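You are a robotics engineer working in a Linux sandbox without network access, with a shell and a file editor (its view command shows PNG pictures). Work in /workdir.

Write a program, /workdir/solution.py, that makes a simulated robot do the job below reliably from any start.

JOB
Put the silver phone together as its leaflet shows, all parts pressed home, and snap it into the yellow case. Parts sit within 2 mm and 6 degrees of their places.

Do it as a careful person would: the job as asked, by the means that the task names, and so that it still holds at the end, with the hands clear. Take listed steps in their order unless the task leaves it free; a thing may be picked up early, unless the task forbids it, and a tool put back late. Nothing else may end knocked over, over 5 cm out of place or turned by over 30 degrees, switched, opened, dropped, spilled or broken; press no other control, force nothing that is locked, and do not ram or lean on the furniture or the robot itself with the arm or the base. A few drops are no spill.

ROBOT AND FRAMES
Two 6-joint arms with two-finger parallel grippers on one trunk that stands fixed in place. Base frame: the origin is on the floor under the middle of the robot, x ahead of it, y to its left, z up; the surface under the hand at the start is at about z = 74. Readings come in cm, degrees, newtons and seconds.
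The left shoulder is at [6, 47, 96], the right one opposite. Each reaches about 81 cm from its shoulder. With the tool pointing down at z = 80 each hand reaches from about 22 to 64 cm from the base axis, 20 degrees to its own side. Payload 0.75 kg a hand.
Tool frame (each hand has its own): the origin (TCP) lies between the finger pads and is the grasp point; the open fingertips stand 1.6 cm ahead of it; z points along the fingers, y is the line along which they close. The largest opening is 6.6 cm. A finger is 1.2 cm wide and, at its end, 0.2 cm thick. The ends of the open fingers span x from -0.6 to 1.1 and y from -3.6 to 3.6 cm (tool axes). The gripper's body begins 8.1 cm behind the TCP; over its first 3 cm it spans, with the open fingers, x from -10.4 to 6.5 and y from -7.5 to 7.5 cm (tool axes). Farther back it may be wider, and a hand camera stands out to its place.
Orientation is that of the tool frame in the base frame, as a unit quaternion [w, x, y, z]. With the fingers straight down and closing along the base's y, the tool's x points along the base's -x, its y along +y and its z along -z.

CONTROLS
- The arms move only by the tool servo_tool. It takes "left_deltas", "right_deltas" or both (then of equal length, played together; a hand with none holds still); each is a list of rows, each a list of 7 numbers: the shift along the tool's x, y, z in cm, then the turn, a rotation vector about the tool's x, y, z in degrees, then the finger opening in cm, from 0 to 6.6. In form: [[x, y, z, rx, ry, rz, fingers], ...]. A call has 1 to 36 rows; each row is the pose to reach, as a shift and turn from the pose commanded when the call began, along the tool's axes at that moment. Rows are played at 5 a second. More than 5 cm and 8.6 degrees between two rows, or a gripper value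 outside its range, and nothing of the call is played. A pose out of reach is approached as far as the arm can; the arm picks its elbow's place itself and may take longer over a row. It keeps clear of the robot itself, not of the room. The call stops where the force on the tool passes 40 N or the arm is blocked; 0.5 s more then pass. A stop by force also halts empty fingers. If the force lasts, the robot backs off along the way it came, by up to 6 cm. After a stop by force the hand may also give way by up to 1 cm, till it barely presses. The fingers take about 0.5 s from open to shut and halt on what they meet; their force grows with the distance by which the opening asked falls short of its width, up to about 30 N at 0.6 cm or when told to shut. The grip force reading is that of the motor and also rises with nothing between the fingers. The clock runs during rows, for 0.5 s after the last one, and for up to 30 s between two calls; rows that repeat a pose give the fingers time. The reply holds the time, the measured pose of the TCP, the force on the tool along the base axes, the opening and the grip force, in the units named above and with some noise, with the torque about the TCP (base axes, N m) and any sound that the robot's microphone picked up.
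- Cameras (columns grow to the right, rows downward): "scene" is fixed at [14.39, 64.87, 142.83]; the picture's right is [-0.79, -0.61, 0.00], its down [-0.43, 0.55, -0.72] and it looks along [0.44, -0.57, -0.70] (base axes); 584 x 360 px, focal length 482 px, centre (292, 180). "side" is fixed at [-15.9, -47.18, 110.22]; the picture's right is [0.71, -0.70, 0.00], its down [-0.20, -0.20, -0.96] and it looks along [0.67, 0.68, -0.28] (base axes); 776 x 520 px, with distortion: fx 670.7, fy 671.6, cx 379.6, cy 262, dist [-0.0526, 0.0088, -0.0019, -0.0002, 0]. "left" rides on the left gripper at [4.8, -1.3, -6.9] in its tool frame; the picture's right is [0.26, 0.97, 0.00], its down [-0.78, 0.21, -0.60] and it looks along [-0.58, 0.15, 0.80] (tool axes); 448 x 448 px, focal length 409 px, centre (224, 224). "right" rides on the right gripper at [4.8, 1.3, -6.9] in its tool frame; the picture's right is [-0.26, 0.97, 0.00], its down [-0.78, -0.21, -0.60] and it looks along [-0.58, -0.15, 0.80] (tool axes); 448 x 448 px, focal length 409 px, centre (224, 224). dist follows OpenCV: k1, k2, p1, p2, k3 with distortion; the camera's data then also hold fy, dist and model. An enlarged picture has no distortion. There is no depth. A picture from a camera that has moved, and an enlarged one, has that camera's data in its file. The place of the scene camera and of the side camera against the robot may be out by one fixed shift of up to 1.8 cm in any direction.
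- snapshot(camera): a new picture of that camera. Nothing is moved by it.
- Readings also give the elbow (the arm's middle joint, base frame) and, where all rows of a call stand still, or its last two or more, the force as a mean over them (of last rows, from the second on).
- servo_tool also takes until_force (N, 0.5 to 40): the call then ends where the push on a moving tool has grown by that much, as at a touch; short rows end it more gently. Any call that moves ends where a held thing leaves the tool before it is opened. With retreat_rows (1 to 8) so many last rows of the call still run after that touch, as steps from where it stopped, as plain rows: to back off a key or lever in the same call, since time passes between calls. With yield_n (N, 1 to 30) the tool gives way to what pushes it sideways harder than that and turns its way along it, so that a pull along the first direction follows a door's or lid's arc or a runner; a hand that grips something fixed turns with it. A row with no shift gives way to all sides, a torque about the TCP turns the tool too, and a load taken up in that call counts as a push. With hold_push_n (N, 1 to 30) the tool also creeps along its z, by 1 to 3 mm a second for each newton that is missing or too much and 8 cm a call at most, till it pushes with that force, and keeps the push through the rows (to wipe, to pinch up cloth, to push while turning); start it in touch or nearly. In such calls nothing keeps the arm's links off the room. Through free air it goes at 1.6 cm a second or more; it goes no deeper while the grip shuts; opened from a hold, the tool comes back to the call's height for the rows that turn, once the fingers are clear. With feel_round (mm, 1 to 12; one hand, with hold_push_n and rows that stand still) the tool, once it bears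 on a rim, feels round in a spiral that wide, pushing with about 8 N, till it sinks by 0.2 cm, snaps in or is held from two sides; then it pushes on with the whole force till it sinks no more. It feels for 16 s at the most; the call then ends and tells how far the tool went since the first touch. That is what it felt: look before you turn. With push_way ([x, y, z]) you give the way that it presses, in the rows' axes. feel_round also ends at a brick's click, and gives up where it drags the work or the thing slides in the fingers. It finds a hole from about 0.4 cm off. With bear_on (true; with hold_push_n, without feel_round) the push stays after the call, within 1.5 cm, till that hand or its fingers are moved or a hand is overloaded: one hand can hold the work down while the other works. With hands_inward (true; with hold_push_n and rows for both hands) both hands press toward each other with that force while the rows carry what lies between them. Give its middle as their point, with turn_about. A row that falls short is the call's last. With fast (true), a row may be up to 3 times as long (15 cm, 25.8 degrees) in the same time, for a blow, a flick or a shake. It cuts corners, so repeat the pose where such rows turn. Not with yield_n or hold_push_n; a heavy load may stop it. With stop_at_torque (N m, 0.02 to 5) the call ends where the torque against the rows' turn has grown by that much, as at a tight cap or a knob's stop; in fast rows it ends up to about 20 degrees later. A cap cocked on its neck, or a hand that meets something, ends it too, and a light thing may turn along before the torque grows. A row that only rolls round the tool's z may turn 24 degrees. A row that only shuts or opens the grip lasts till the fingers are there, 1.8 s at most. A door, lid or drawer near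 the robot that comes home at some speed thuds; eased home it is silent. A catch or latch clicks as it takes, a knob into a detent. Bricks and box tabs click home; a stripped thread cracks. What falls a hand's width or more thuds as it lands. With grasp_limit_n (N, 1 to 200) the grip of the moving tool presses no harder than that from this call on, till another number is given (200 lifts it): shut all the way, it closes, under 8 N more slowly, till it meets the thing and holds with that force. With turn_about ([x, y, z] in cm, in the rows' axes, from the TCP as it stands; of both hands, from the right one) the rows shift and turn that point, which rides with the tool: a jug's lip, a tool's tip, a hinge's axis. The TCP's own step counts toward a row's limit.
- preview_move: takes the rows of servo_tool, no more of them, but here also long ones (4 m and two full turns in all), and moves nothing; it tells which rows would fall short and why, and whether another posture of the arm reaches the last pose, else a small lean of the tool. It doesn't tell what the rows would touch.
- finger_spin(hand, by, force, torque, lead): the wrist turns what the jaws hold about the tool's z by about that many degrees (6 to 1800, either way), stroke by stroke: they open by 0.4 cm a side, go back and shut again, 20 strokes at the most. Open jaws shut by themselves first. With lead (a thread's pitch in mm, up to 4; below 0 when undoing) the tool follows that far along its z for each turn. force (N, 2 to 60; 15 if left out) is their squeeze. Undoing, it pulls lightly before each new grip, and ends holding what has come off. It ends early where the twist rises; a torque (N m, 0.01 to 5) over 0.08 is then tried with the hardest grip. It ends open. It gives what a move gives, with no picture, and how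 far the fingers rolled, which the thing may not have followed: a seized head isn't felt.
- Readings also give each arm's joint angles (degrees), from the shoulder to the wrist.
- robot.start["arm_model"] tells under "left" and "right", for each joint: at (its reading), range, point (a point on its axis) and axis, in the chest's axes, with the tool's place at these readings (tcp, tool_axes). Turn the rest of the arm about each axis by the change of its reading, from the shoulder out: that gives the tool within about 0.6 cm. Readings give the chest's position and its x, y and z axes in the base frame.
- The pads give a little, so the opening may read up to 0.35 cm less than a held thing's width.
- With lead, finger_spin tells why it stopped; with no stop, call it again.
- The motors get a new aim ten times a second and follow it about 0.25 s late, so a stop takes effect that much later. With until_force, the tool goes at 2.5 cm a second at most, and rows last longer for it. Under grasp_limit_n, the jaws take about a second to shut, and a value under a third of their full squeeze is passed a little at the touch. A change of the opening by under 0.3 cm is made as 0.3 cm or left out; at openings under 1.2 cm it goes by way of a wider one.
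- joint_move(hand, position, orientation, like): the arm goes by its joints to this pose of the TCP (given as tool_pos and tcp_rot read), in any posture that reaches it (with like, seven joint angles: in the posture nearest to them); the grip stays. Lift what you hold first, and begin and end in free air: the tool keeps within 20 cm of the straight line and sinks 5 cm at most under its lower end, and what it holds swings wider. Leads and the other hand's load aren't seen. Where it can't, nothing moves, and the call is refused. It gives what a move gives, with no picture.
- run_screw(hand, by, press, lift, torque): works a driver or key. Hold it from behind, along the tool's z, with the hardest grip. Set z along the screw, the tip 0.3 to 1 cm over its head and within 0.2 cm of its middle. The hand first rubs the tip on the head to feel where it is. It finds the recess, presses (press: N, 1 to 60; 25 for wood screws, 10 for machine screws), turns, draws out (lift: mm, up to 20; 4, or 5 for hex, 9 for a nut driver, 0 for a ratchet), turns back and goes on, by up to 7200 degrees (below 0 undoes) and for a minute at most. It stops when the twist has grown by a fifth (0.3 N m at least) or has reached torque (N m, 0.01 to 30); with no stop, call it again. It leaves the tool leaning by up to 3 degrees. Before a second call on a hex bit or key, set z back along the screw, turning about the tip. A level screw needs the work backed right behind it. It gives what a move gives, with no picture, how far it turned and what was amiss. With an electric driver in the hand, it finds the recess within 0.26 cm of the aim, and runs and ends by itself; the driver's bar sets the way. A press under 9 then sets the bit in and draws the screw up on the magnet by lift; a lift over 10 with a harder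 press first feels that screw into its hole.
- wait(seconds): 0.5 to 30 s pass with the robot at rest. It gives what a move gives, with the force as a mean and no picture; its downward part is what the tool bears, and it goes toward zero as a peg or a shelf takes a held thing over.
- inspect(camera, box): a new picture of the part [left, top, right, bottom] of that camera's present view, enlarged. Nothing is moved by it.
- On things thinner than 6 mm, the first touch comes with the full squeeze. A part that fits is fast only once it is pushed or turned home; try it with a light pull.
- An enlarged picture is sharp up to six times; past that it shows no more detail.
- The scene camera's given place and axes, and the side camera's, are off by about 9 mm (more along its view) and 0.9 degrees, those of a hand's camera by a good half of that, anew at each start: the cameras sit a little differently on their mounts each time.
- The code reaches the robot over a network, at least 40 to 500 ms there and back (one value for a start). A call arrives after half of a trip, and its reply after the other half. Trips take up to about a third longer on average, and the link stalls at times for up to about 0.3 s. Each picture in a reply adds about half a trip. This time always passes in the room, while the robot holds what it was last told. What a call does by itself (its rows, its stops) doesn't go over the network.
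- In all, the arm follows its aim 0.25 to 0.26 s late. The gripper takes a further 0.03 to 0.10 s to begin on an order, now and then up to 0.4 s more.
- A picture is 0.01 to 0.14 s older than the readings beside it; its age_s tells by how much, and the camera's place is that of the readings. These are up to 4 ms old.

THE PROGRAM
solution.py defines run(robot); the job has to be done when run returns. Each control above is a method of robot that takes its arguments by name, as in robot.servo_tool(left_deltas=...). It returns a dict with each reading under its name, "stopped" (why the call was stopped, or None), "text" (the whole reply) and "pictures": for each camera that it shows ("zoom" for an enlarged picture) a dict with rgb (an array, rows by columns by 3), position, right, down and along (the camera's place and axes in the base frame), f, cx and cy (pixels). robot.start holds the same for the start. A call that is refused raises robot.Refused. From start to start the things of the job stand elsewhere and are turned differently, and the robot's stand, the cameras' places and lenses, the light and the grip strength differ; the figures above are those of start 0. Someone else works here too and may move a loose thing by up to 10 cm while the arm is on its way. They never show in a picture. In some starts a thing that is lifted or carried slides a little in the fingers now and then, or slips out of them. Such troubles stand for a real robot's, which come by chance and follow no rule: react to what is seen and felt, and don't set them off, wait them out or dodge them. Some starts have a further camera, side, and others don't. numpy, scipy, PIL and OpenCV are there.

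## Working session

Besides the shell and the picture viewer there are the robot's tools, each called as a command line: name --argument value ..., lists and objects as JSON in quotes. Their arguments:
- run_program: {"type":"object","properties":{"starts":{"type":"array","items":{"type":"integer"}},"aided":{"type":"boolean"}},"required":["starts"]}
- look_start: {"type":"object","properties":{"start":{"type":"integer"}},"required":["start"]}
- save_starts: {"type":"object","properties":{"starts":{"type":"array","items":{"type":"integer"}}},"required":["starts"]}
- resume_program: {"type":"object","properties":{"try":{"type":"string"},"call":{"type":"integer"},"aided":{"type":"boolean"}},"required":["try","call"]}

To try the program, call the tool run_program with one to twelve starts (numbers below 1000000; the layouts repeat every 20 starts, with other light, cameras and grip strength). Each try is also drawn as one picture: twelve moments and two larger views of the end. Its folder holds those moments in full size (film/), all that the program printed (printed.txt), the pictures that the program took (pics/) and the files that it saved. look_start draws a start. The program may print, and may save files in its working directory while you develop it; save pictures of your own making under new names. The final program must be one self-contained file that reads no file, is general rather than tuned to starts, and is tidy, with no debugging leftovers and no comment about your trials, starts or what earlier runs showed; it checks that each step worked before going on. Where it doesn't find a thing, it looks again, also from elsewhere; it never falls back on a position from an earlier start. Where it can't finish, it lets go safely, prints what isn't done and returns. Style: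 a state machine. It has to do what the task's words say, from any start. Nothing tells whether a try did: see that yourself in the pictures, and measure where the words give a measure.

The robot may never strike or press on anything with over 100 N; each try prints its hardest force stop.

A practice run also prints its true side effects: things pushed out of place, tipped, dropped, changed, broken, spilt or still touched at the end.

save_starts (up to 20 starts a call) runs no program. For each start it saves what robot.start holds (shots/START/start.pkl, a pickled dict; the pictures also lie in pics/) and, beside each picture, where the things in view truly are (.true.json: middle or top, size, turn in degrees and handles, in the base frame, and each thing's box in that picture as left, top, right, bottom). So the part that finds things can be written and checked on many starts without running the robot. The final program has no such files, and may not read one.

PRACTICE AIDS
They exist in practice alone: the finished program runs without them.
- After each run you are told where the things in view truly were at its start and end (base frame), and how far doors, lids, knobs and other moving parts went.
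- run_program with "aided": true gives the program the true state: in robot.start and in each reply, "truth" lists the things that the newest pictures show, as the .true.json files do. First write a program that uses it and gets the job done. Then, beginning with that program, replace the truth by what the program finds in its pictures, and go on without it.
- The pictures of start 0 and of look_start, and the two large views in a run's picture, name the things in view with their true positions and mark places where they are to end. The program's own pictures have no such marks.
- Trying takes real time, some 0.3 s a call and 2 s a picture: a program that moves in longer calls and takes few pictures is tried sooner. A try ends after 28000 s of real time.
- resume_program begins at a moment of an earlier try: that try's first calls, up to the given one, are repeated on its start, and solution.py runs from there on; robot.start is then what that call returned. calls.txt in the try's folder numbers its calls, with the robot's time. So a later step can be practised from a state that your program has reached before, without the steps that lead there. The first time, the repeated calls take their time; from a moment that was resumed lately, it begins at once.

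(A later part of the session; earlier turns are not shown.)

```bash
cd /workdir && cat src/i_bench.py
```

```text
# ---------------------------------------------------------------- the bench: what lies where

SURE, LIKELY, BARELY = 0.82, 0.73, 0.62     # merits of a sighting


class Lost(Trouble):
    def __init__(self, thing):
        super().__init__("the " + thing.name + " isn't where it was")
        thing.lost = True


class Gone(Trouble):
    def __init__(self, thing):
        super().__init__("the " + thing.name + " is nowhere to be seen")


class Bench:
    """Keeps track of the things, and takes the hands over them."""

    def __init__(self, robot):
        self.arms = [Arm(robot, side) for side in ("left", "right")]
        self.case = make_case()
        self.frame = make_frame(self.case)
        self.parts = make_parts(self.frame)
        self.battery = self.parts[-2]
        self.loose = [self.case, self.frame, *self.parts]       # things that aren't yet fast in another
        self.boards, self.pad, self.risers = [make_board(), make_board()], make_riser(self.battery.size), []
        self.map = Map(self.arms, [*self.boards, self.pad, *self.loose])
        self.chart = Chart()
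        self.area = None        # the outline of the table's part that the job takes up

    def lying(self, *apart):
        """The things whose places on the table are known."""
        carried = [arm.load for arm in self.arms]
        return [thing for thing in [*self.boards, self.pad, *self.risers, *self.loose]
                if not thing.lost and thing not in apart and thing not in carried]

    def lying_on(self, thing, *apart):
        """The loose things that lie on this one."""
        upper = []
        for other in self.lying(thing, *apart):
            area, common = cv2.intersectConvexConvex(thing.footprint(), other.footprint())
            if other in self.loose and area > 0.02:
                spot = common.reshape(-1, 2).mean(0)
                a, b = [T[2, 3] - T[:2, 2] @ (spot - T[:2, 3]) / T[2, 2] for T in (thing.T, other.T)]
                upper += [other] * bool(b - a > math.copysign(0.22, other.size.max() - thing.size.max()))
        return upper

    # Moves over the things.

    def ceiling(self):
        tops = [carry(thing.T, thing.corners())[:, 2].max() for thing in self.lying()]
        return max([TABLE + 2.0, *tops]) + 1.6

    def rise(self, arm):
        hang = 0 if arm.load is None else arm.hand[2, 3] - carry(arm.hand @ arm.held, arm.load.corners())[:, 2].min()
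        short = self.ceiling() + max(hang, 0) - arm.hand[2, 3]
        if short > 0.6:
            arm.glide(raised(arm.hand, short), stride=2)
        if not arm.aim_known:
            arm.reset_aim()

    def park(self, arm):
        if not arm.parked:
            self.move(arm, arm.berth)
            arm.parked = True

    def travel(self, arm, hand, grip=None):
        """Takes a hand to this pose, with the other hand out of its way."""
        for other in self.arms:
            if other is not arm:
                self.park(other)
        self.move(arm, hand, grip)

    def move(self, arm, hand, grip=None):
        """Takes a hand to this pose, over what lies on the table and round what stands high."""
        arm.parked = False
        if not arm.aim_known or norm(arm.hand[:2, 3] - hand[:2, 3]) > 1 or norm(between(arm.hand, hand)[3:]) > 10:
            self.rise(arm)
            for end in (arm.hand, hand):
                detour = self.room_to_turn(arm, end)
                if detour is not end:
                    arm.glide(detour, stride=3)
        arm.glide(hand, grip, 4 if arm.load is None else 3)

    def room_to_turn(self, arm, hand):
        """This pose, or one nearer to the middle of the bench if a turn of the hand could strike something there."""
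        for shift in range(0, 16, 2):
            if all(self.chart.crowding(hand @ flat(0, 0, 0, turn)) < 1 for turn in range(0, 360, 45)):
                break
            way = self.area.mean(0) - hand[:2, 3]
            moved = pose((*2 * way / norm(way), 0)) @ hand
            hand = hand if arm.angles_for(moved, 4) is None else moved
        return hand

    def above(self, hand, height=3):
        return raised(hand, max(height, self.ceiling() + 0.3 - hand[2, 3]))

    def hover(self, arm, hand, height=3, grip=None):
        self.travel(arm, self.above(hand, height), grip)

    def peer(self, point, distance, swing=0.0, arm=None):
        """A picture of this spot, taken with the hand that is best placed for it."""
        for arm in [arm] if arm else sorted(self.arms, key=lambda a: norm(a.shoulder - point) + 30 * (a.load is not None)):
            for farther in (0, 5, 10):
                hand = arm.viewpoint(point, distance + farther, swing * np.sign(arm.shoulder[1]))
                if hand is not None and self.chart.crowding(hand) < 0.5:
                    self.travel(arm, hand, OPEN if arm.load is None else None)
                    picture = arm.look()
                    if self.area is not None:
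                        self.chart.note(self.shaded(picture), self.lying())
                    return picture
        return None

    def vantage(self, arm, hand, thing):
        """A pose beside this one from which the hand's camera sees much of the thing, past the fingers and their load."""
        picture = self.shaded(arm.adopt(copy.deepcopy(arm.lens)))
        facing = thing.shape.out[:, :2] ** 2

        def worth(view):
            shown = picture.shows(picture.project(carry(inv(view @ arm.mount) @ thing.T, thing.shape.top)))
            return min(0.4, *(shown @ facing / facing.sum(0))) - 0.012 * norm(view[:3, 3] - hand[:3, 3])

        views = [pose(hand[:3, :3] @ (x, y, 0) * (1, 1, 0)) @ hand for x in (-3, 0, 2, 4, 7) for y in (-6, -3, 0, 3, 6)]
        return next((view for view in sorted(views, key=worth, reverse=True)
                     if arm.angles_for(view, 8) is not None and self.chart.crowding(view) < 0.5), hand)

    # Sightings.

    def shaded(self, picture, things=()):
        """The picture without these things, and without what the hand holds."""
        picture, arm = copy.copy(picture), picture.arm
        picture.clear = picture.clear.copy()
        for thing in things:
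            picture.cover(carry(inv(camera_of(picture)) @ thing.T, thing.corners(0.08)), 2)
        if arm.load is not None:
            picture.cover(carry(inv(arm.mount) @ arm.held, arm.load.corners(0.03)), 2)
        return picture

    def ground(self, T):
        """The height of the table, board or riser on which a thing with about this pose may lie flat."""
        spot = tuple(map(float, T[:2, 3]))
        if all(cv2.pointPolygonTest(board.footprint(), spot, False) < 0 for board in self.boards):
            return TABLE
        return TABLE + min((BOARD_TOP, RISER_TOP), key=lambda z: abs(TABLE + z - T[2, 3]))

    def note(self, picture, thing, found):
        """Takes a sighting into the map, and gives the pose that it shows."""
        T = camera_of(picture) @ found.T
        level, size = self.ground(T), thing.size.max()
        borne = any(cv2.intersectConvexConvex(thing.footprint(0, T), other.footprint())[0] > 0.02
                    for other in self.lying(thing) if other in self.loose and other.size.max() > size)
        lies_flat = not borne and abs(T[2, 3] - level) < 0.22 + 0.6 / size and tilt_of(T) < 1.2 + 6 / size
        moved = thing.lost or not (lies_flat and thing.level) or abs(thing.T[2, 3] - level) > 0.2 or np.any(
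            np.abs(between(thing.T, T)[[0, 1, 5]]) > 3 * self.map.spread(picture.arm, picture.q, thing)[[0, 1, 5]] + (0, 0, 1))
        if not moved:
            self.map.loosen(thing, (0.1, 0.1, 0, 0, 0, 0.5))
        elif lies_flat:
            self.map.place(thing, flat(T[0, 3], T[1, 3], level, yaw_of(T)), FLAT)
        else:
            self.map.place(thing, T, ADRIFT)
        self.map.learn(picture.arm, picture.q, thing, found)
        thing.T = raised(thing.T, max(0, TABLE - thing.T[2, 3]))
        thing.lost, thing.level = False, lies_flat
        return camera_of(picture) @ found.T

    def match(self, picture, thing, half, height, under=None):
        """The fit of a thing that should be within 'half' cm of where it was, and within 'height' cm as high.

        A part that has been laid in its seat there is named as 'under'."""
        picture = self.shaded(picture, self.lying_on(thing, under))
        shape = thing.shape if under is None else Shape(thing.outlines_beside(under), thing.spacing, thing.blocks)
        tilt = 0.4 if thing.level else 4
        lifts, spread = (-height, 0, height) if height > 0.15 else (0,), (0.3, 0.3, 0.6 * height, tilt, tilt, 3)
        unmoved = refine(picture, shape, inv(camera_of(picture)) @ thing.T, spread, 0.2)
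        fits = hunt(picture, thing, thing.T, half, 3 + 2 * half, lifts, spread, 2, shape=shape)
        found = max([unmoved, *fits], key=lambda f: f.merit + 0.02 * (f is unmoved))
        if found.score < 0.6 or found.seen < 0.06:
            raise Lost(thing)
        return found

    def measure(self, arm, thing, half, picture=None, under=None, height=0.25):
        """The pose of a thing under the hand."""
        picture = picture or arm.look(carry(thing.T, thing.corners(half)))
        return self.note(picture, thing, self.match(picture, thing, half, height, under))

    def still_lies(self, arm, thing):
        """Whether the thing is where it lay, and hasn't come up with the hand's load."""
        try:
            return self.measure(arm, thing, 1.5)[2, 3] < TABLE + 0.3
        except Lost:
            thing.lost = False
            return False

    def measure_in_seat(self, arm, thing):
        """The pose of a thing's seat, and a fit of the thing that is given in the seat's axes."""
        base, lie = thing.base, inv(thing.base.T) @ thing.T
        picture = arm.look(carry(thing.T, thing.corners(2)))
        under = thing if norm(between(thing.seat, lie)[:2]) < 0.7 else None
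        T = self.measure(arm, base, 1, picture, under) if base.outlines_beside(thing) else base.T
        thing.T = T @ raised(lie, max(0, FLOOR - lie[2, 3]))
        found = self.match(picture, thing, 1, 0.12)
        return T @ thing.seat, replace(found, T=inv(T @ thing.seat) @ self.note(picture, thing, found))

    def follow(self, arm, thing, T, picture=None):
        """Mends a pose that this hand has only just measured, by whatever a new picture shows of the thing."""
        picture = self.shaded(picture or arm.look(carry(T, thing.corners(0.5))), self.lying_on(thing))
        tilt = 0.3 if thing.level else 2
        found = refine(picture, thing.shape, inv(camera_of(picture)) @ T, (0.08, 0.08, 0.05, tilt, tilt, 0.5), 0.15)
        if found.seen < 0.04:
            return T
        return camera_of(picture) @ found.T if found.score > 0.65 else self.measure(arm, thing, 0.8, picture)

    def pick_out(self, picture, thing, plane, half):
        """Looks for the thing in a picture that was just taken, and closer in enlarged ones. Gives its sightings."""
        sightings, picture = [], self.shaded(picture)
        for rough in hunt(picture, thing, plane, half, 180, (0,), ADRIFT * (1, 1, 0.6, 1, 1, 1), 4):
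            T = camera_of(picture) @ rough.T
            taken = any(np.all(np.abs(between(other.T, T)[:2]) < other.size[:2] / 2) for other in self.lying(thing)
                        if other in self.loose and other.size.max() < 5.5 and thing.size.max() < 5.5)
            if rough.merit < 0.25 or taken or not TABLE - 1.5 < T[2, 3] < TABLE + 3:
                continue
            zoom = self.shaded(picture.arm.look(carry(T, thing.corners(0.7))))
            fits = [refine(zoom, thing.shape, inv(camera_of(zoom)) @ T, ADRIFT, 0.3)]
            fits += hunt(zoom, thing, flat(*T[:3, 3], yaw_of(T)), 0.8, 180 if thing.size.max() < 3 else 6, (-0.5, 0.5), ADRIFT, 2)
            found = right_way_round(zoom, thing, max(fits, key=lambda f: f.merit), ADRIFT)
            T, mark = camera_of(zoom) @ found.T, found.found[thing.shape.tags == "mark"]
            if TABLE - 0.7 < T[2, 3] < TABLE + 2.5 and tilt_of(T) < 35 and np.nansum(mark) >= 0.4 * len(mark):
                sightings.append((zoom, found))
                if found.merit > SURE:
                    break
        return sightings

    def trust(self, thing, sightings, least):
        """Notes the best of these sightings if it has that merit."""
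        picture, found = max(sightings, key=lambda sighting: sighting[1].merit, default=(None, None))
        if found and found.merit > least:
            self.note(picture, thing, found)
            thing.half_seen = False
        return bool(found and found.merit > least)

    def seek(self, thing):
        """Looks for a thing round where it was last seen, then all over the bench, and at last for its back as well."""
        distance, pitch = (26, 13) if thing.size.max() < 5.5 else (33, 16)
        low, high = self.area.min(0) - 3, self.area.max(0) + 3
        last = (low + high) / 2 if thing.T is None else thing.T[:2, 3]
        lines = [np.linspace(a + pitch / 2, b - pitch / 2, math.ceil((b - a) / pitch)) for a, b in zip(low, high)]
        spots = sorted(itertools.product(*lines), key=lambda spot: norm(spot - last))
        views = [(0, last), (-50, last), (50, last), *[(swing, spot) for swing in (0, -50, 35) for spot in spots]]
        sightings = []
        if thing.face_down:
            thing.turn_over()
        for count, (swing, spot) in enumerate(views):
            plane = pose((*spot, TABLE + 0.6))
            picture = self.peer(plane[:3, 3], distance, swing)
            if picture is None:
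                continue
            sightings += self.pick_out(picture, thing, plane, distance / 2)
            least = np.interp(count, (0, 2, len(spots) + 2), (SURE, LIKELY, BARELY)) if thing.size.max() < 5.5 else BARELY
            if self.trust(thing, sightings, least):
                return
            if count > len(spots) + 2 and thing.reverse and self.find_back(picture, thing, plane, distance / 2):
                return
        raise Gone(thing)

    def find_back(self, picture, thing, plane, half):
        """Looks whether a part lies face down here. Its back is a plain rectangle, as the risers and the phone's openings are."""
        thing.turn_over()
        decoys = [other for other in (self.frame, self.case, *self.risers) if not other.lost]
        sightings = self.pick_out(self.shaded(picture, decoys), thing, plane, half)
        if not self.trust(thing, [(zoom, found) for zoom, found in sightings if is_plain(zoom, thing, found.T)], SURE):
            thing.turn_over()
        return thing.face_down

    # The first look round.

    def survey(self):
        for arm in self.arms:
            self.park(arm)
        pictures = [self.peer(np.array([x, math.copysign(y, arm.shoulder[1]), TABLE]), 40, arm=arm)
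                    for arm in self.arms for x, y in ((33, 6), (50, 6), (50, 28), (33, 28))]
        pictures = [picture for picture in pictures if picture]
        self.find_boards(pictures)
        for thing in (self.frame, self.case, self.battery):
            self.find_roughly(pictures, thing)
        self.take_stock(pictures)
        small = [part for part in self.parts if part is not self.battery]
        for swing, board in itertools.product((-55, 35), sorted(self.boards, key=lambda b: b.T[1, 3])):
            picture = self.peer(board.T[:3, 3], 29, swing)
            found = refine(picture, board.shape, inv(camera_of(picture)) @ board.T, ADRIFT, 0.8)
            if found.score > 0.8:
                self.map.learn(picture.arm, picture.q, board, found)
            self.find_on_board(picture, board, small)
        for thing in (self.battery, self.case, self.frame):
            self.seek(thing)
        for thing in (self.battery, self.case, self.frame):
            thing.half_seen = bool(self.lying_on(thing))
        self.take_stock(pictures)

    def take_stock(self, pictures):
        self.area = cv2.convexHull(np.vstack([thing.footprint() for thing in self.lying()])).reshape(-1, 2)
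        for picture in pictures:
            self.chart.note(picture, self.lying())

    def find_boards(self, pictures):
        """Finds the two boards. They lie flat, so each sight of them tells how the arm errs."""
        sightings = [(found, picture) for picture in pictures
                     for found in hunt(picture, self.boards[0], pose(middle_of(picture)), 20, 45, (-2, 0, 2), (2, 2, 2.5, 5, 5, 5), 3, 2.2)
                     if found.score > 0.84 and found.seen > 0.45]
        used = set()
        for found, picture in sorted(sightings, key=lambda s: -s[0].merit):
            T = camera_of(picture) @ found.T
            board = next((b for b in self.boards if b.lost or norm(b.T[:2, 3] - T[:2, 3]) < 8), None)
            if board is None or (board, picture) in used:
                continue
            used.add((board, picture))
            if board.lost:
                self.map.place(board, flat(T[0, 3], T[1, 3], TABLE, yaw_of(T)), (4, 4, 0.02, 0.05, 0.05, 10))
                board.lost = False
            turn = flat(0, 0, 0, 90 * round((yaw_of(board.T) - yaw_of(T)) / 90))
            self.map.learn(picture.arm, picture.q, board, refine(picture, board.shape, found.T @ turn, (1, 1, 1, 3, 3, 3), 0.15))
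        if any(board.lost for board in self.boards):
            raise Trouble("the parts boards weren't found")

    def find_roughly(self, pictures, thing):
        """Notes where the thing seems to be, for a closer look."""
        middle, best = np.mean([board.T[:2, 3] for board in self.boards], axis=0), 0.4
        for picture in sorted(pictures, key=lambda p: norm(middle_of(p)[:2] - middle)):
            for found in hunt(picture, thing, pose(middle_of(picture)), 22, 180, (0.2,), ADRIFT, 2):
                T = camera_of(picture) @ found.T
                if found.merit > best and np.all(np.abs(T[:2, 3] - middle) < (25, 36)):
                    best, thing.T = found.merit, T
            if best > 0.88:
                break

    def find_on_board(self, picture, board, parts):
        """Picks out those of the parts that lie on this board, and the risers there."""
        for part in sorted(parts, key=lambda p: -p.size.max()):
            sightings = self.pick_out(picture, part, raised(board.T, RISER_TOP), 8.5) if part.lost else []
            sightings = [(zoom, self.on_riser(zoom, part, found)) for zoom, found in sightings]
            if self.trust(part, sightings, LIKELY - 0.05) and part.T[2, 3] > TABLE + 1:
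                riser = make_riser(part.size)
                riser.T, riser.lost = flat(*part.T[:2, 3], TABLE + BOARD_TOP, yaw_of(part.T)), False
                self.risers.append(riser)
        if self.pad.lost:
            fits = hunt(picture, self.pad, raised(board.T, BOARD_TOP), 6.5, 90, (0,), FLAT, 1)
            if fits and fits[0].merit > 0.55:
                self.note(picture, self.pad, fits[0])

    @staticmethod
    def on_riser(picture, thing, found):
        """This fit of a thing, or one that has it flat on a riser if that is nearly as good."""
        camera = camera_of(picture)
        eye, T = camera[:3, 3], camera @ found.T
        spot = eye + (T[:3, 3] - eye) * (TABLE + RISER_TOP - eye[2]) / (T[2, 3] - eye[2])
        level = refine(picture, thing.shape, inv(camera) @ flat(*spot, yaw_of(T)), FLAT, 0.1)
        return level if level.merit > max(found.merit - 0.12, LIKELY - 0.05) else found
```

```bash
cd /workdir && cat src/k_job.py
```

```text
# ---------------------------------------------------------------- the job, as a state machine

SETBACKS = 12       # that are borne in one step
PRESSINGS = 3       # before a thing that won't go home is taken out again
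SLIDES = 3          # before a thing that lies askew in its seat is lifted out
PUSHES = np.array([14, 21, 27])     # newtons with which a part is pressed, one after the other until it snaps in


class Job:
    """Each state is a method that does its share of the work and gives the next state."""

    def __init__(self, robot):
        self.robot, self.bench = robot, Bench(robot)
        self.planner = Planner(self.bench)
        self.steps = [*self.bench.parts, self.bench.frame]      # the things that have yet to go into their seats
        self.plan, self.origin = None, None
        self.arm, self.helper = self.bench.arms[0], None        # the arm at work, and the other one while their hands meet
        self.setbacks, self.fumbles, self.pressings, self.slides, self.seat_brought = 0, 0, 0, 0, False
        self.flush = False      # whether the last push went all the way
        self.seat = None        # the present step's seat as last seen
        self.lie = None         # the thing's pose in the seat's axes, until it is touched

    def run(self, state=None):
        state = state or self.survey
        while state:
            try:
                state = state()
            except (Trouble, self.robot.Refused) as trouble:
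                print("Setback:", trouble)
                self.setbacks += 6 if isinstance(trouble, Gone) else 1
                state = self.back_off if self.setbacks < SETBACKS + 9 else None
        print("Not done: " + ", ".join(thing.name for thing in self.steps) if self.steps else "The phone is put together and in its case.")

    def survey(self):
        self.bench.survey()
        return self.choose

    def choose(self):
        """Decides what is moved next: the thing whose turn it is, or one that is in its way or out of reach."""
        if not self.steps or self.setbacks >= SETBACKS:
            return self.finish
        bench, planner, thing = self.bench, self.planner, self.steps[0]
        for item in bench.loose:
            needed = item in (thing, thing.base)
            if item.lost and (needed or item.T is not None) or needed and item.half_seen and not bench.lying_on(item):
                bench.seek(item)
        if self.lie is None and not thing.face_down and thing in bench.lying_on(thing.base):
            return self.check
        in_the_way = bench.lying_on(thing.base, thing) + bench.lying_on(thing)
        in_the_way += [thing.base for other in bench.lying(thing.base) if thing.base in bench.lying_on(other)]
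        if in_the_way:
            self.plan = planner.set_aside(in_the_way[0])
        elif thing.face_down:
            self.plan = planner.pick_up(thing)
        else:
            seat_free = self.lie is None and not self.seat_brought
            self.plan = (seat_free and thing is bench.parts[0] and planner.bring_seat(self.steps, False)
                         or planner.transfer(thing, 12, reach=STEADY + 1)
                         or seat_free and planner.bring_seat(self.steps, True)
                         or planner.transfer(thing, 35, reach=STEADY + 1)
                         or planner.transfer(thing, 35) or planner.bring_thing(thing))
        if self.plan is None:
            thing.lost, thing.base.lost, self.lie = True, True, None
            raise Trouble("there is no way to move the " + thing.name)
        self.arm = self.plan.arm
        return self.size_up if self.plan.site is None and thing.wide and self.lie is None else self.grasp

    def size_up(self):
        """Measures a seat that the thing will hide from the camera, with the hand as it will be held there."""
        thing, planned = self.plan.thing, self.plan.goal
        self.bench.hover(self.arm, planned @ self.plan.grasp.hand, 3, OPEN)
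        self.seat = self.bench.measure(self.arm, thing.base, 2) @ thing.seat
        return self.grasp if norm(between(planned, self.seat)[:2]) < 1 else self.choose

    def grasp(self):
        bench, arm, thing, grasp = self.bench, self.arm, self.plan.thing, self.plan.grasp
        lie, self.lie = self.lie if thing is self.steps[0] else None, None
        mark, offset = (thing, np.eye(4)) if lie is None or thing.wide else (thing.base, thing.seat @ lie)      # what the camera goes by
        planned, play = thing.T, (grasp.opening - grasp.width) / 2
        shunned = self.planner.shunned
        shunned.append(planned @ grasp.hand)        # until it has worked
        bench.hover(arm, planned @ grasp.hand, 3, max(grasp.opening, 4.5))
        T = bench.measure(arm, mark, 2) @ offset
        if norm(between(planned, T) * (1, 1, 2, 0.15, 0.15, 0.1)) > 1.2 or bench.lying_on(thing):
            self.setbacks += 0.5
            shunned.pop()
            return self.choose
        over = lambda height: raised(T @ grasp.hand, height)
        arm.glide(over(thing.size[2] + 0.7), grasp.opening, 1.2)
        T = bench.measure(arm, mark, 0.6, height=0.12 if mark.level else 0.25) @ offset
        if play > 0.3:
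            arm.ease(over(thing.size[2] + 0.7), play / 2, 0.6, turn=2)
            arm.glide(over(0.05), stride=0.5)
        else:
            arm.glide(over(grasp.bite + 0.4), stride=0.5)
            arm.ease(over(grasp.bite + 0.25), 0.05, 0.1)
        for _ in range(3):
            arm.ease(over(0), min(0.12, play / 2), 0.05, turn=2, tries=12)
            T = bench.follow(arm, mark, T @ inv(offset)) @ offset
            miss = arm.hand[:3, 3] - over(0)[:3, 3]
            beside = norm(miss[:2]) < 0.2 and -0.1 < miss[2] < 0.065
            if beside or miss[2] > 0.25:
                break
        shunned[-1] = over(0)
        if not beside:
            raise Trouble("the fingers can't get beside the " + thing.name)
        arm.load, arm.held = thing, pose((0, between(over(0), arm.hand)[1], 0)) @ inv(arm.hand) @ T
        self.origin, self.fumbles = T, 0
        if self.plan.shove is not None:
            self.seat = T @ inv(lie)
            return self.slide
        arm.clasp(grasp, thing.squeeze)
        if not self.holding():
            raise Trouble("the fingers missed the " + thing.name)
        self.peel()
        covered = max(0, TRUNK_EDGE[0] - carry(T, thing.corners())[:, 0].min())
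        if covered:
            arm.glide(pose((covered, 0, 0)) @ over(0.3), stride=0.8)
        arm.glide(pose((covered, 0, 0)) @ over(1.5), stride=0.8)
        bench.rise(arm)
        self.look_at_load(0.25)
        shunned.pop()
        return self.lower

    def slide(self):
        """Slides the thing into its seat: lightly pinched, or squeezed against the frame if it clings to that."""
        arm, self.slides, self.pressings = self.arm, self.slides + 1, 0
        if self.plan.thing.snaps:
            arm.jaws(0, grasp_limit_n=4)
            arm.ease(self.seat @ self.plan.shove @ inv(arm.held), 0.04, 0.06, arm.held[:3, 3], tries=10)
        else:
            arm.jaws(self.plan.grasp.width - 0.9, grasp_limit_n=30)
            arm.jaws(self.plan.grasp.opening)
        self.let_go(raised(self.seat, 0.08))
        return self.check

    def peel(self):
        """Frees a held part that may cling to the frame. It is tipped up, and the table holds back the frame's far side."""
        arm, hand, frame = self.arm, self.arm.hand, self.bench.frame
        if arm.load.snaps or np.any(np.abs((inv(frame.T) @ hand @ arm.held)[:3, 3]) > frame.size * (0.5, 0.5, 1.5)):
            return
        way = hand[:3, 1] * (1, 1, 0) * np.sign(hand[:3, 1] @ (frame.T - hand)[:3, 3])
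        pivot = hand[:3, 3] + way * arm.opening / 2
        arm.jaws(0, grasp_limit_n=30)
        for most in (30, 42):
            turns = [(rot(np.cross((0, 0, 1), way) * angle), angle / 100) for angle in np.linspace(0, most, 4)[1:]]
            path = [raised(pose(pivot - turn @ pivot, turn) @ hand, lift) for turn, lift in turns]
            path = [tipped for tipped in path if self.planner.strain(arm, tipped) < math.inf
                    and all(arm.angles_for(raised(tipped, z)) is not None for z in (0, 0.8))]
            for stage in [*path, raised([hand, *path][-1], 0.8), raised(hand, 1.5)]:
                arm.glide(stage, stride=0.5)
            if self.bench.still_lies(arm, frame):
                return
            arm.glide(raised(hand, 0.15), stride=0.5)
        self.let_go(arm.hand @ arm.held)
        raise Lost(frame)

    def holding(self):
        return self.arm.load is not None and self.arm.holds(self.plan.grasp.width)

    def look_at_load(self, half, picture=None):
        """Measures how the thing sits between the fingers, for it may have slid."""
        arm, thing = self.arm, self.arm.load
        if not self.holding():
            raise Trouble("the " + thing.name + " has slipped out")
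        picture = picture or arm.look(carry(arm.hand @ arm.held, thing.corners(0.5)))
        spread = (half, half, half / 2, 3, 3, 3)
        found = refine(picture, thing.shape, inv(arm.mount) @ arm.held, spread, half)
        if found.score < 0.8:
            plane, spread = camera_of(picture) @ inv(arm.mount) @ arm.held, (0.3, 0.3, 0.3, 9, 9, 3)
            fits = hunt(picture, thing, plane, 1.2, 4, (-0.3, 0, 0.2), spread)
            if max(fit_.score for fit_ in [found, *fits]) < 0.65:      # it may have swung round between the fingertips
                swings = [pose(turn=rot([0, side * angle, 0])) for angle in range(6, 45, 6) for side in (1, -1)]
                fits += [refine(picture, thing.shape, inv(arm.mount) @ swing @ arm.held, spread, 0.4) for swing in swings]
            found = max([found, *fits], key=lambda f: f.merit)
        if found.score < 0.55:
            raise Trouble("the " + thing.name + " can't be made out between the fingers")
        arm.held = arm.mount @ found.T

    def lower(self):
        """Brings the thing just over its seat or site, and lets it go there."""
        bench, arm, plan, thing = self.bench, self.arm, self.plan, self.plan.thing
        seating = plan.site is None
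        if seating and thing.face_down:
            return self.offer
        if seating and thing.base.lost:
            bench.seek(thing.base)
        goal = plan.goal
        over = lambda height: raised(goal, height) @ inv(arm.held)
        if seating:
            goal = self.seat = self.peek_at_seat(over(0))
        bench.hover(arm, over(0))
        self.look_at_load(0.15)
        if self.planner.strain(arm, over(0)) == math.inf and self.planner.strain(arm, goal @ plan.grasp.hand) < math.inf:
            return self.put_back
        height = self.planner.release_height(thing, over(0), plan.grasp.width, thing.drop if seating else 0.0) + 0.06
        arm.glide(over(height + 1.0), stride=1.2)
        arm.glide(over(height + 0.1), stride=0.5)
        across, turn = (0.055 if thing.snaps else 0.04, np.clip(2.5 / thing.size.max(), 0.25, 1.2)) if seating else (0.5, 5)
        for _ in range(6):
            if seating:
                picture = arm.look(carry(goal, thing.corners(1.5)))
                self.look_at_load(0.1, picture)
                if not thing.wide:
                    goal = bench.follow(arm, thing.base, goal @ inv(thing.seat), picture) @ thing.seat
            if arm.ease(over(height), across, 0.08, arm.held[:3, 3], turn, 10) < (0.13 if seating else 1):
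                break
            if arm.hand[2, 3] > over(height + 0.15)[2, 3]:
                raise Trouble("something is in the way of the " + thing.name)
        else:
            raise Trouble("the " + thing.name + " won't come to rest over its seat")
        self.let_go(raised(goal, 0.15 * seating), not seating)
        self.pressings = self.slides = 0
        if seating:
            return self.check
        bench.rise(arm)
        arm.jaws(OPEN)
        self.seat_brought = thing is self.steps[0].base
        bench.measure(arm, thing, 1.5)
        return self.choose

    def offer(self):
        """Holds a thing that lay face down out to the other hand."""
        giver = self.arm
        taker = next(arm for arm in self.bench.arms if arm is not giver)
        self.bench.park(taker)
        giving, taking = self.planner.meeting(giver, taker)
        giver.glide(raised(giver.hand, giving[2, 3] + 6 - giver.hand[2, 3]), stride=3)
        giver.glide(raised(backed(giving, 8), 6), stride=3)
        giver.glide(giving, stride=2)
        self.helper, taker.parked = taker, False
        taker.glide(raised(backed(taking, 8), 6), OPEN)
        taker.glide(backed(taking, 3.5), stride=2)
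        return self.take_over

    def take_over(self):
        """The other hand takes the thing from its face's side."""
        giver, taker, thing = self.arm, self.helper, self.plan.thing
        face = copy.copy(thing)
        face.turn_over()
        T = self.sight_face(face, giver.hand @ giver.held @ pose((0, 0, thing.size[2]), rot([180, 0, 0])), 1.5, 180)
        grasp = min(face.grasps, key=lambda way: way.cost + norm(between(taker.hand, T @ way.hand)[3:]) / 10)
        site = self.planner.resting_place(face, taker, grasp)
        for gap in (1.2, 0.6, 0, 0):
            taker.glide(backed(T @ grasp.hand, gap + 0.1), grasp.opening, 0.6)
            if taker.ease(backed(T @ grasp.hand, gap), 0.08 + gap / 10, 0.08 + gap / 10, turn=3) == math.inf:
                raise Trouble("the fingers can't get beside the " + thing.name)
            T = self.sight_face(face, T, 0.2 + gap / 3, 3)
        taker.clasp(grasp, thing.squeeze)
        if not taker.holds(grasp.width):
            raise Trouble("the fingers missed the " + thing.name)
        thing.turn_over()
        giver.load, taker.load, taker.held = None, thing, inv(taker.hand) @ T
        self.arm, self.helper, self.plan, self.origin = taker, giver, Plan(thing, taker, grasp, 0), site
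        self.part_hands()
        self.look_at_load(0.25)
        return self.lower if self.planner.serves(taker, self.plan.goal @ grasp.hand) else self.put_back

    def sight_face(self, face, T, half, swing):
        picture = self.helper.look(carry(T, face.corners(half)))
        fits = hunt(picture, face, T, half, swing, (-half / 2, 0, half / 2), (half, half, half, 4, 4, 4))
        if not fits or fits[0].score < 0.55:
            raise Trouble("the face of the " + face.name + " can't be made out")
        return camera_of(picture) @ fits[0].T

    def part_hands(self):
        """The helper lets go and draws back, and the arm at work turns its hand down again."""
        arm, helper, self.helper = self.arm, self.helper, None
        helper.jaws(helper.opening + 1.2)
        helper.glide(backed(helper.hand, 2), stride=1)
        helper.glide(raised(backed(helper.hand, 6), 6), OPEN)
        self.bench.park(helper)
        arm.glide(raised(backed(arm.hand, 8), 6), stride=3)
        arm.glide(flat(*arm.hand[:3, 3], 0) @ DOWN, stride=3)

    def peek_at_seat(self, hand):
        """Looks past the load at its seat. Under a wide one, the earlier and fuller view counts if the seat hasn't moved."""
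        bench, arm, thing = self.bench, self.arm, self.plan.thing
        bench.travel(arm, bench.vantage(arm, bench.above(hand), thing.base))
        seat = bench.measure(arm, thing.base, 2, arm.look(), height=0.14) @ thing.seat
        return self.seat if thing.wide and norm(between(self.seat, seat) * (1, 1, 0, 0, 0, 0.15)) < 0.3 else seat

    def let_go(self, T, level=False):
        arm, thing = self.arm, self.arm.load
        arm.jaws(max(arm.opening + LET_GO, 1.2))
        arm.load, self.flush = None, False
        self.bench.map.place(thing, T, FLAT if level else ADRIFT)
        thing.level = level
        arm.glide(raised(arm.hand, 1.5), stride=0.8)

    def check(self):
        """Looks how the thing lies in or by its seat: from two sides, unless it has snapped in."""
        bench, thing = self.bench, self.steps[0]
        self.arm, hand = self.planner.poke(thing.T @ pose((0, 0, thing.size[2])), self.arm)
        bench.hover(self.arm, hand, 2.5, OPEN)
        self.seat, found = bench.measure_in_seat(self.arm, thing)
        self.lie = found.T
        if self.snapped() and norm(self.lie[:2, 3]) < 0.6:
            return self.next_step
        if not thing.wide:
            bench.hover(self.arm, self.planner.other_side(self.arm, hand), 2.5)
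            self.seat, second = bench.measure_in_seat(self.arm, thing)
            self.lie = fuse(found, second)
        home = self.lies_within(0.15, 4, 0.6) and self.flush if thing.wide else self.lies_within(0.15, 5, 0.05) and self.pressings
        if home and not (thing.snaps and self.pressings < PRESSINGS):
            if thing.snaps:
                print("No snap was heard, but it sits flush:", thing.name)
            return self.next_step
        if self.pressings < PRESSINGS and (home or self.lies_within(*thing.slack * (1 + 0.18 * self.slides), 0.6)):
            return self.press
        return self.set_right

    def snapped(self):
        return sum(arm.snaps for arm in self.bench.arms) > 0

    def lies_within(self, offset, turn, height):
        lie = self.lie
        return np.abs(lie[:2, 3]).max() < offset and abs(yaw_of(lie)) < turn and lie[2, 3] < height and tilt_of(lie) < 18

    def set_right(self):
        """A thing with one edge in its seat is to be slid home. Any other is lifted out and laid in anew."""
        thing, lie = self.steps[0], self.lie
        print("Not yet in its seat:", thing.name)
        self.setbacks += 0.5
        if self.slides < SLIDES and self.lies_within(0.5, 10, 0.28):
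            level = flat(*lie[:3, 3], yaw_of(lie))
            thing.T = thing.base.T @ thing.seat @ level
            self.plan = self.planner.slide(thing, lie) if thing.snaps else self.planner.squeeze(thing, lie)
            if self.plan:
                self.arm, self.lie = self.plan.arm, level
                return self.grasp
        thing.T = thing.base.T @ thing.seat @ lie
        return self.choose

    def press(self):
        """Presses the thing home, harder and harder if it is one that snaps in."""
        thing = self.steps[0]
        forces = (PUSHES if thing.snaps else PUSHES[self.pressings:][:1]) + self.pressings
        self.pressings, self.flush, self.lie = self.pressings + 1, True, None
        for along in (0, -4, 4) if thing.wide and self.pressings > 1 else (0,):
            arm, hand = self.planner.poke(self.seat @ pose((along, 0, thing.size[2])), self.arm)
            self.arm = arm
            self.bench.hover(arm, hand, 2.5, 0)
            arm.glide(raised(hand, 1.3), stride=1.2)
            arm.glide(raised(hand, 0.45), stride=0.5)
            arm.ease(raised(hand, 0.35), 0.1, 0.25, turn=5)
            self.flush &= arm.bear_down(hand, forces) < hand[2, 3] + 0.11
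            arm.glide(raised(hand, 2), stride=1)
            if self.snapped():
                break
        thing.T = raised(thing.base.T @ thing.seat, 0.03)
        return self.check

    def next_step(self):
        thing = self.steps.pop(0)
        thing.base.take_in(thing)
        self.bench.loose.remove(thing)
        self.setbacks, self.pressings, self.seat_brought, self.lie, self.planner.shunned = 0, 0, False, None, []
        for arm in self.bench.arms:
            arm.snaps = 0
        print("Pressed home:", thing.name)
        return self.choose

    def back_off(self):
        """After a setback: gets the hand clear, and goes on with what it still holds or starts the move anew."""
        arm, thing, self.lie = self.arm, self.arm.load, None
        if self.bench.area is None:
            return self.survey
        if self.helper is not None:
            self.part_hands()
        if thing is not None and self.holding():
            self.peel()
            self.bench.rise(arm)
            self.fumbles += 1
            return self.lower if self.fumbles < 3 and self.setbacks < SETBACKS else self.put_back
        if thing is not None:
            thing.T, thing.lost, arm.load, self.flush = arm.hand @ arm.held, True, None, False
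            arm.jaws(arm.opening + 0.6)
        self.bench.rise(arm)
        return self.choose

    def put_back(self):
        """Sets the thing down where it was taken. If it has swung round in the fingers, that turns it back."""
        arm, thing, hand = self.arm, self.arm.load, self.origin @ self.plan.grasp.hand
        self.setbacks += 0.5
        arm.glide(raised(arm.hand, 0.2 * thing.size.max()), stride=2)
        arm.glide(raised(hand, arm.hand[2, 3] - hand[2, 3]), stride=3)
        arm.glide(raised(hand, 0.2), stride=0.5)
        self.let_go(self.origin)
        thing.lost = True
        return self.choose

    def finish(self):
        for arm in self.bench.arms:
            self.bench.park(arm)


def run(robot):
    Job(robot).run()
```

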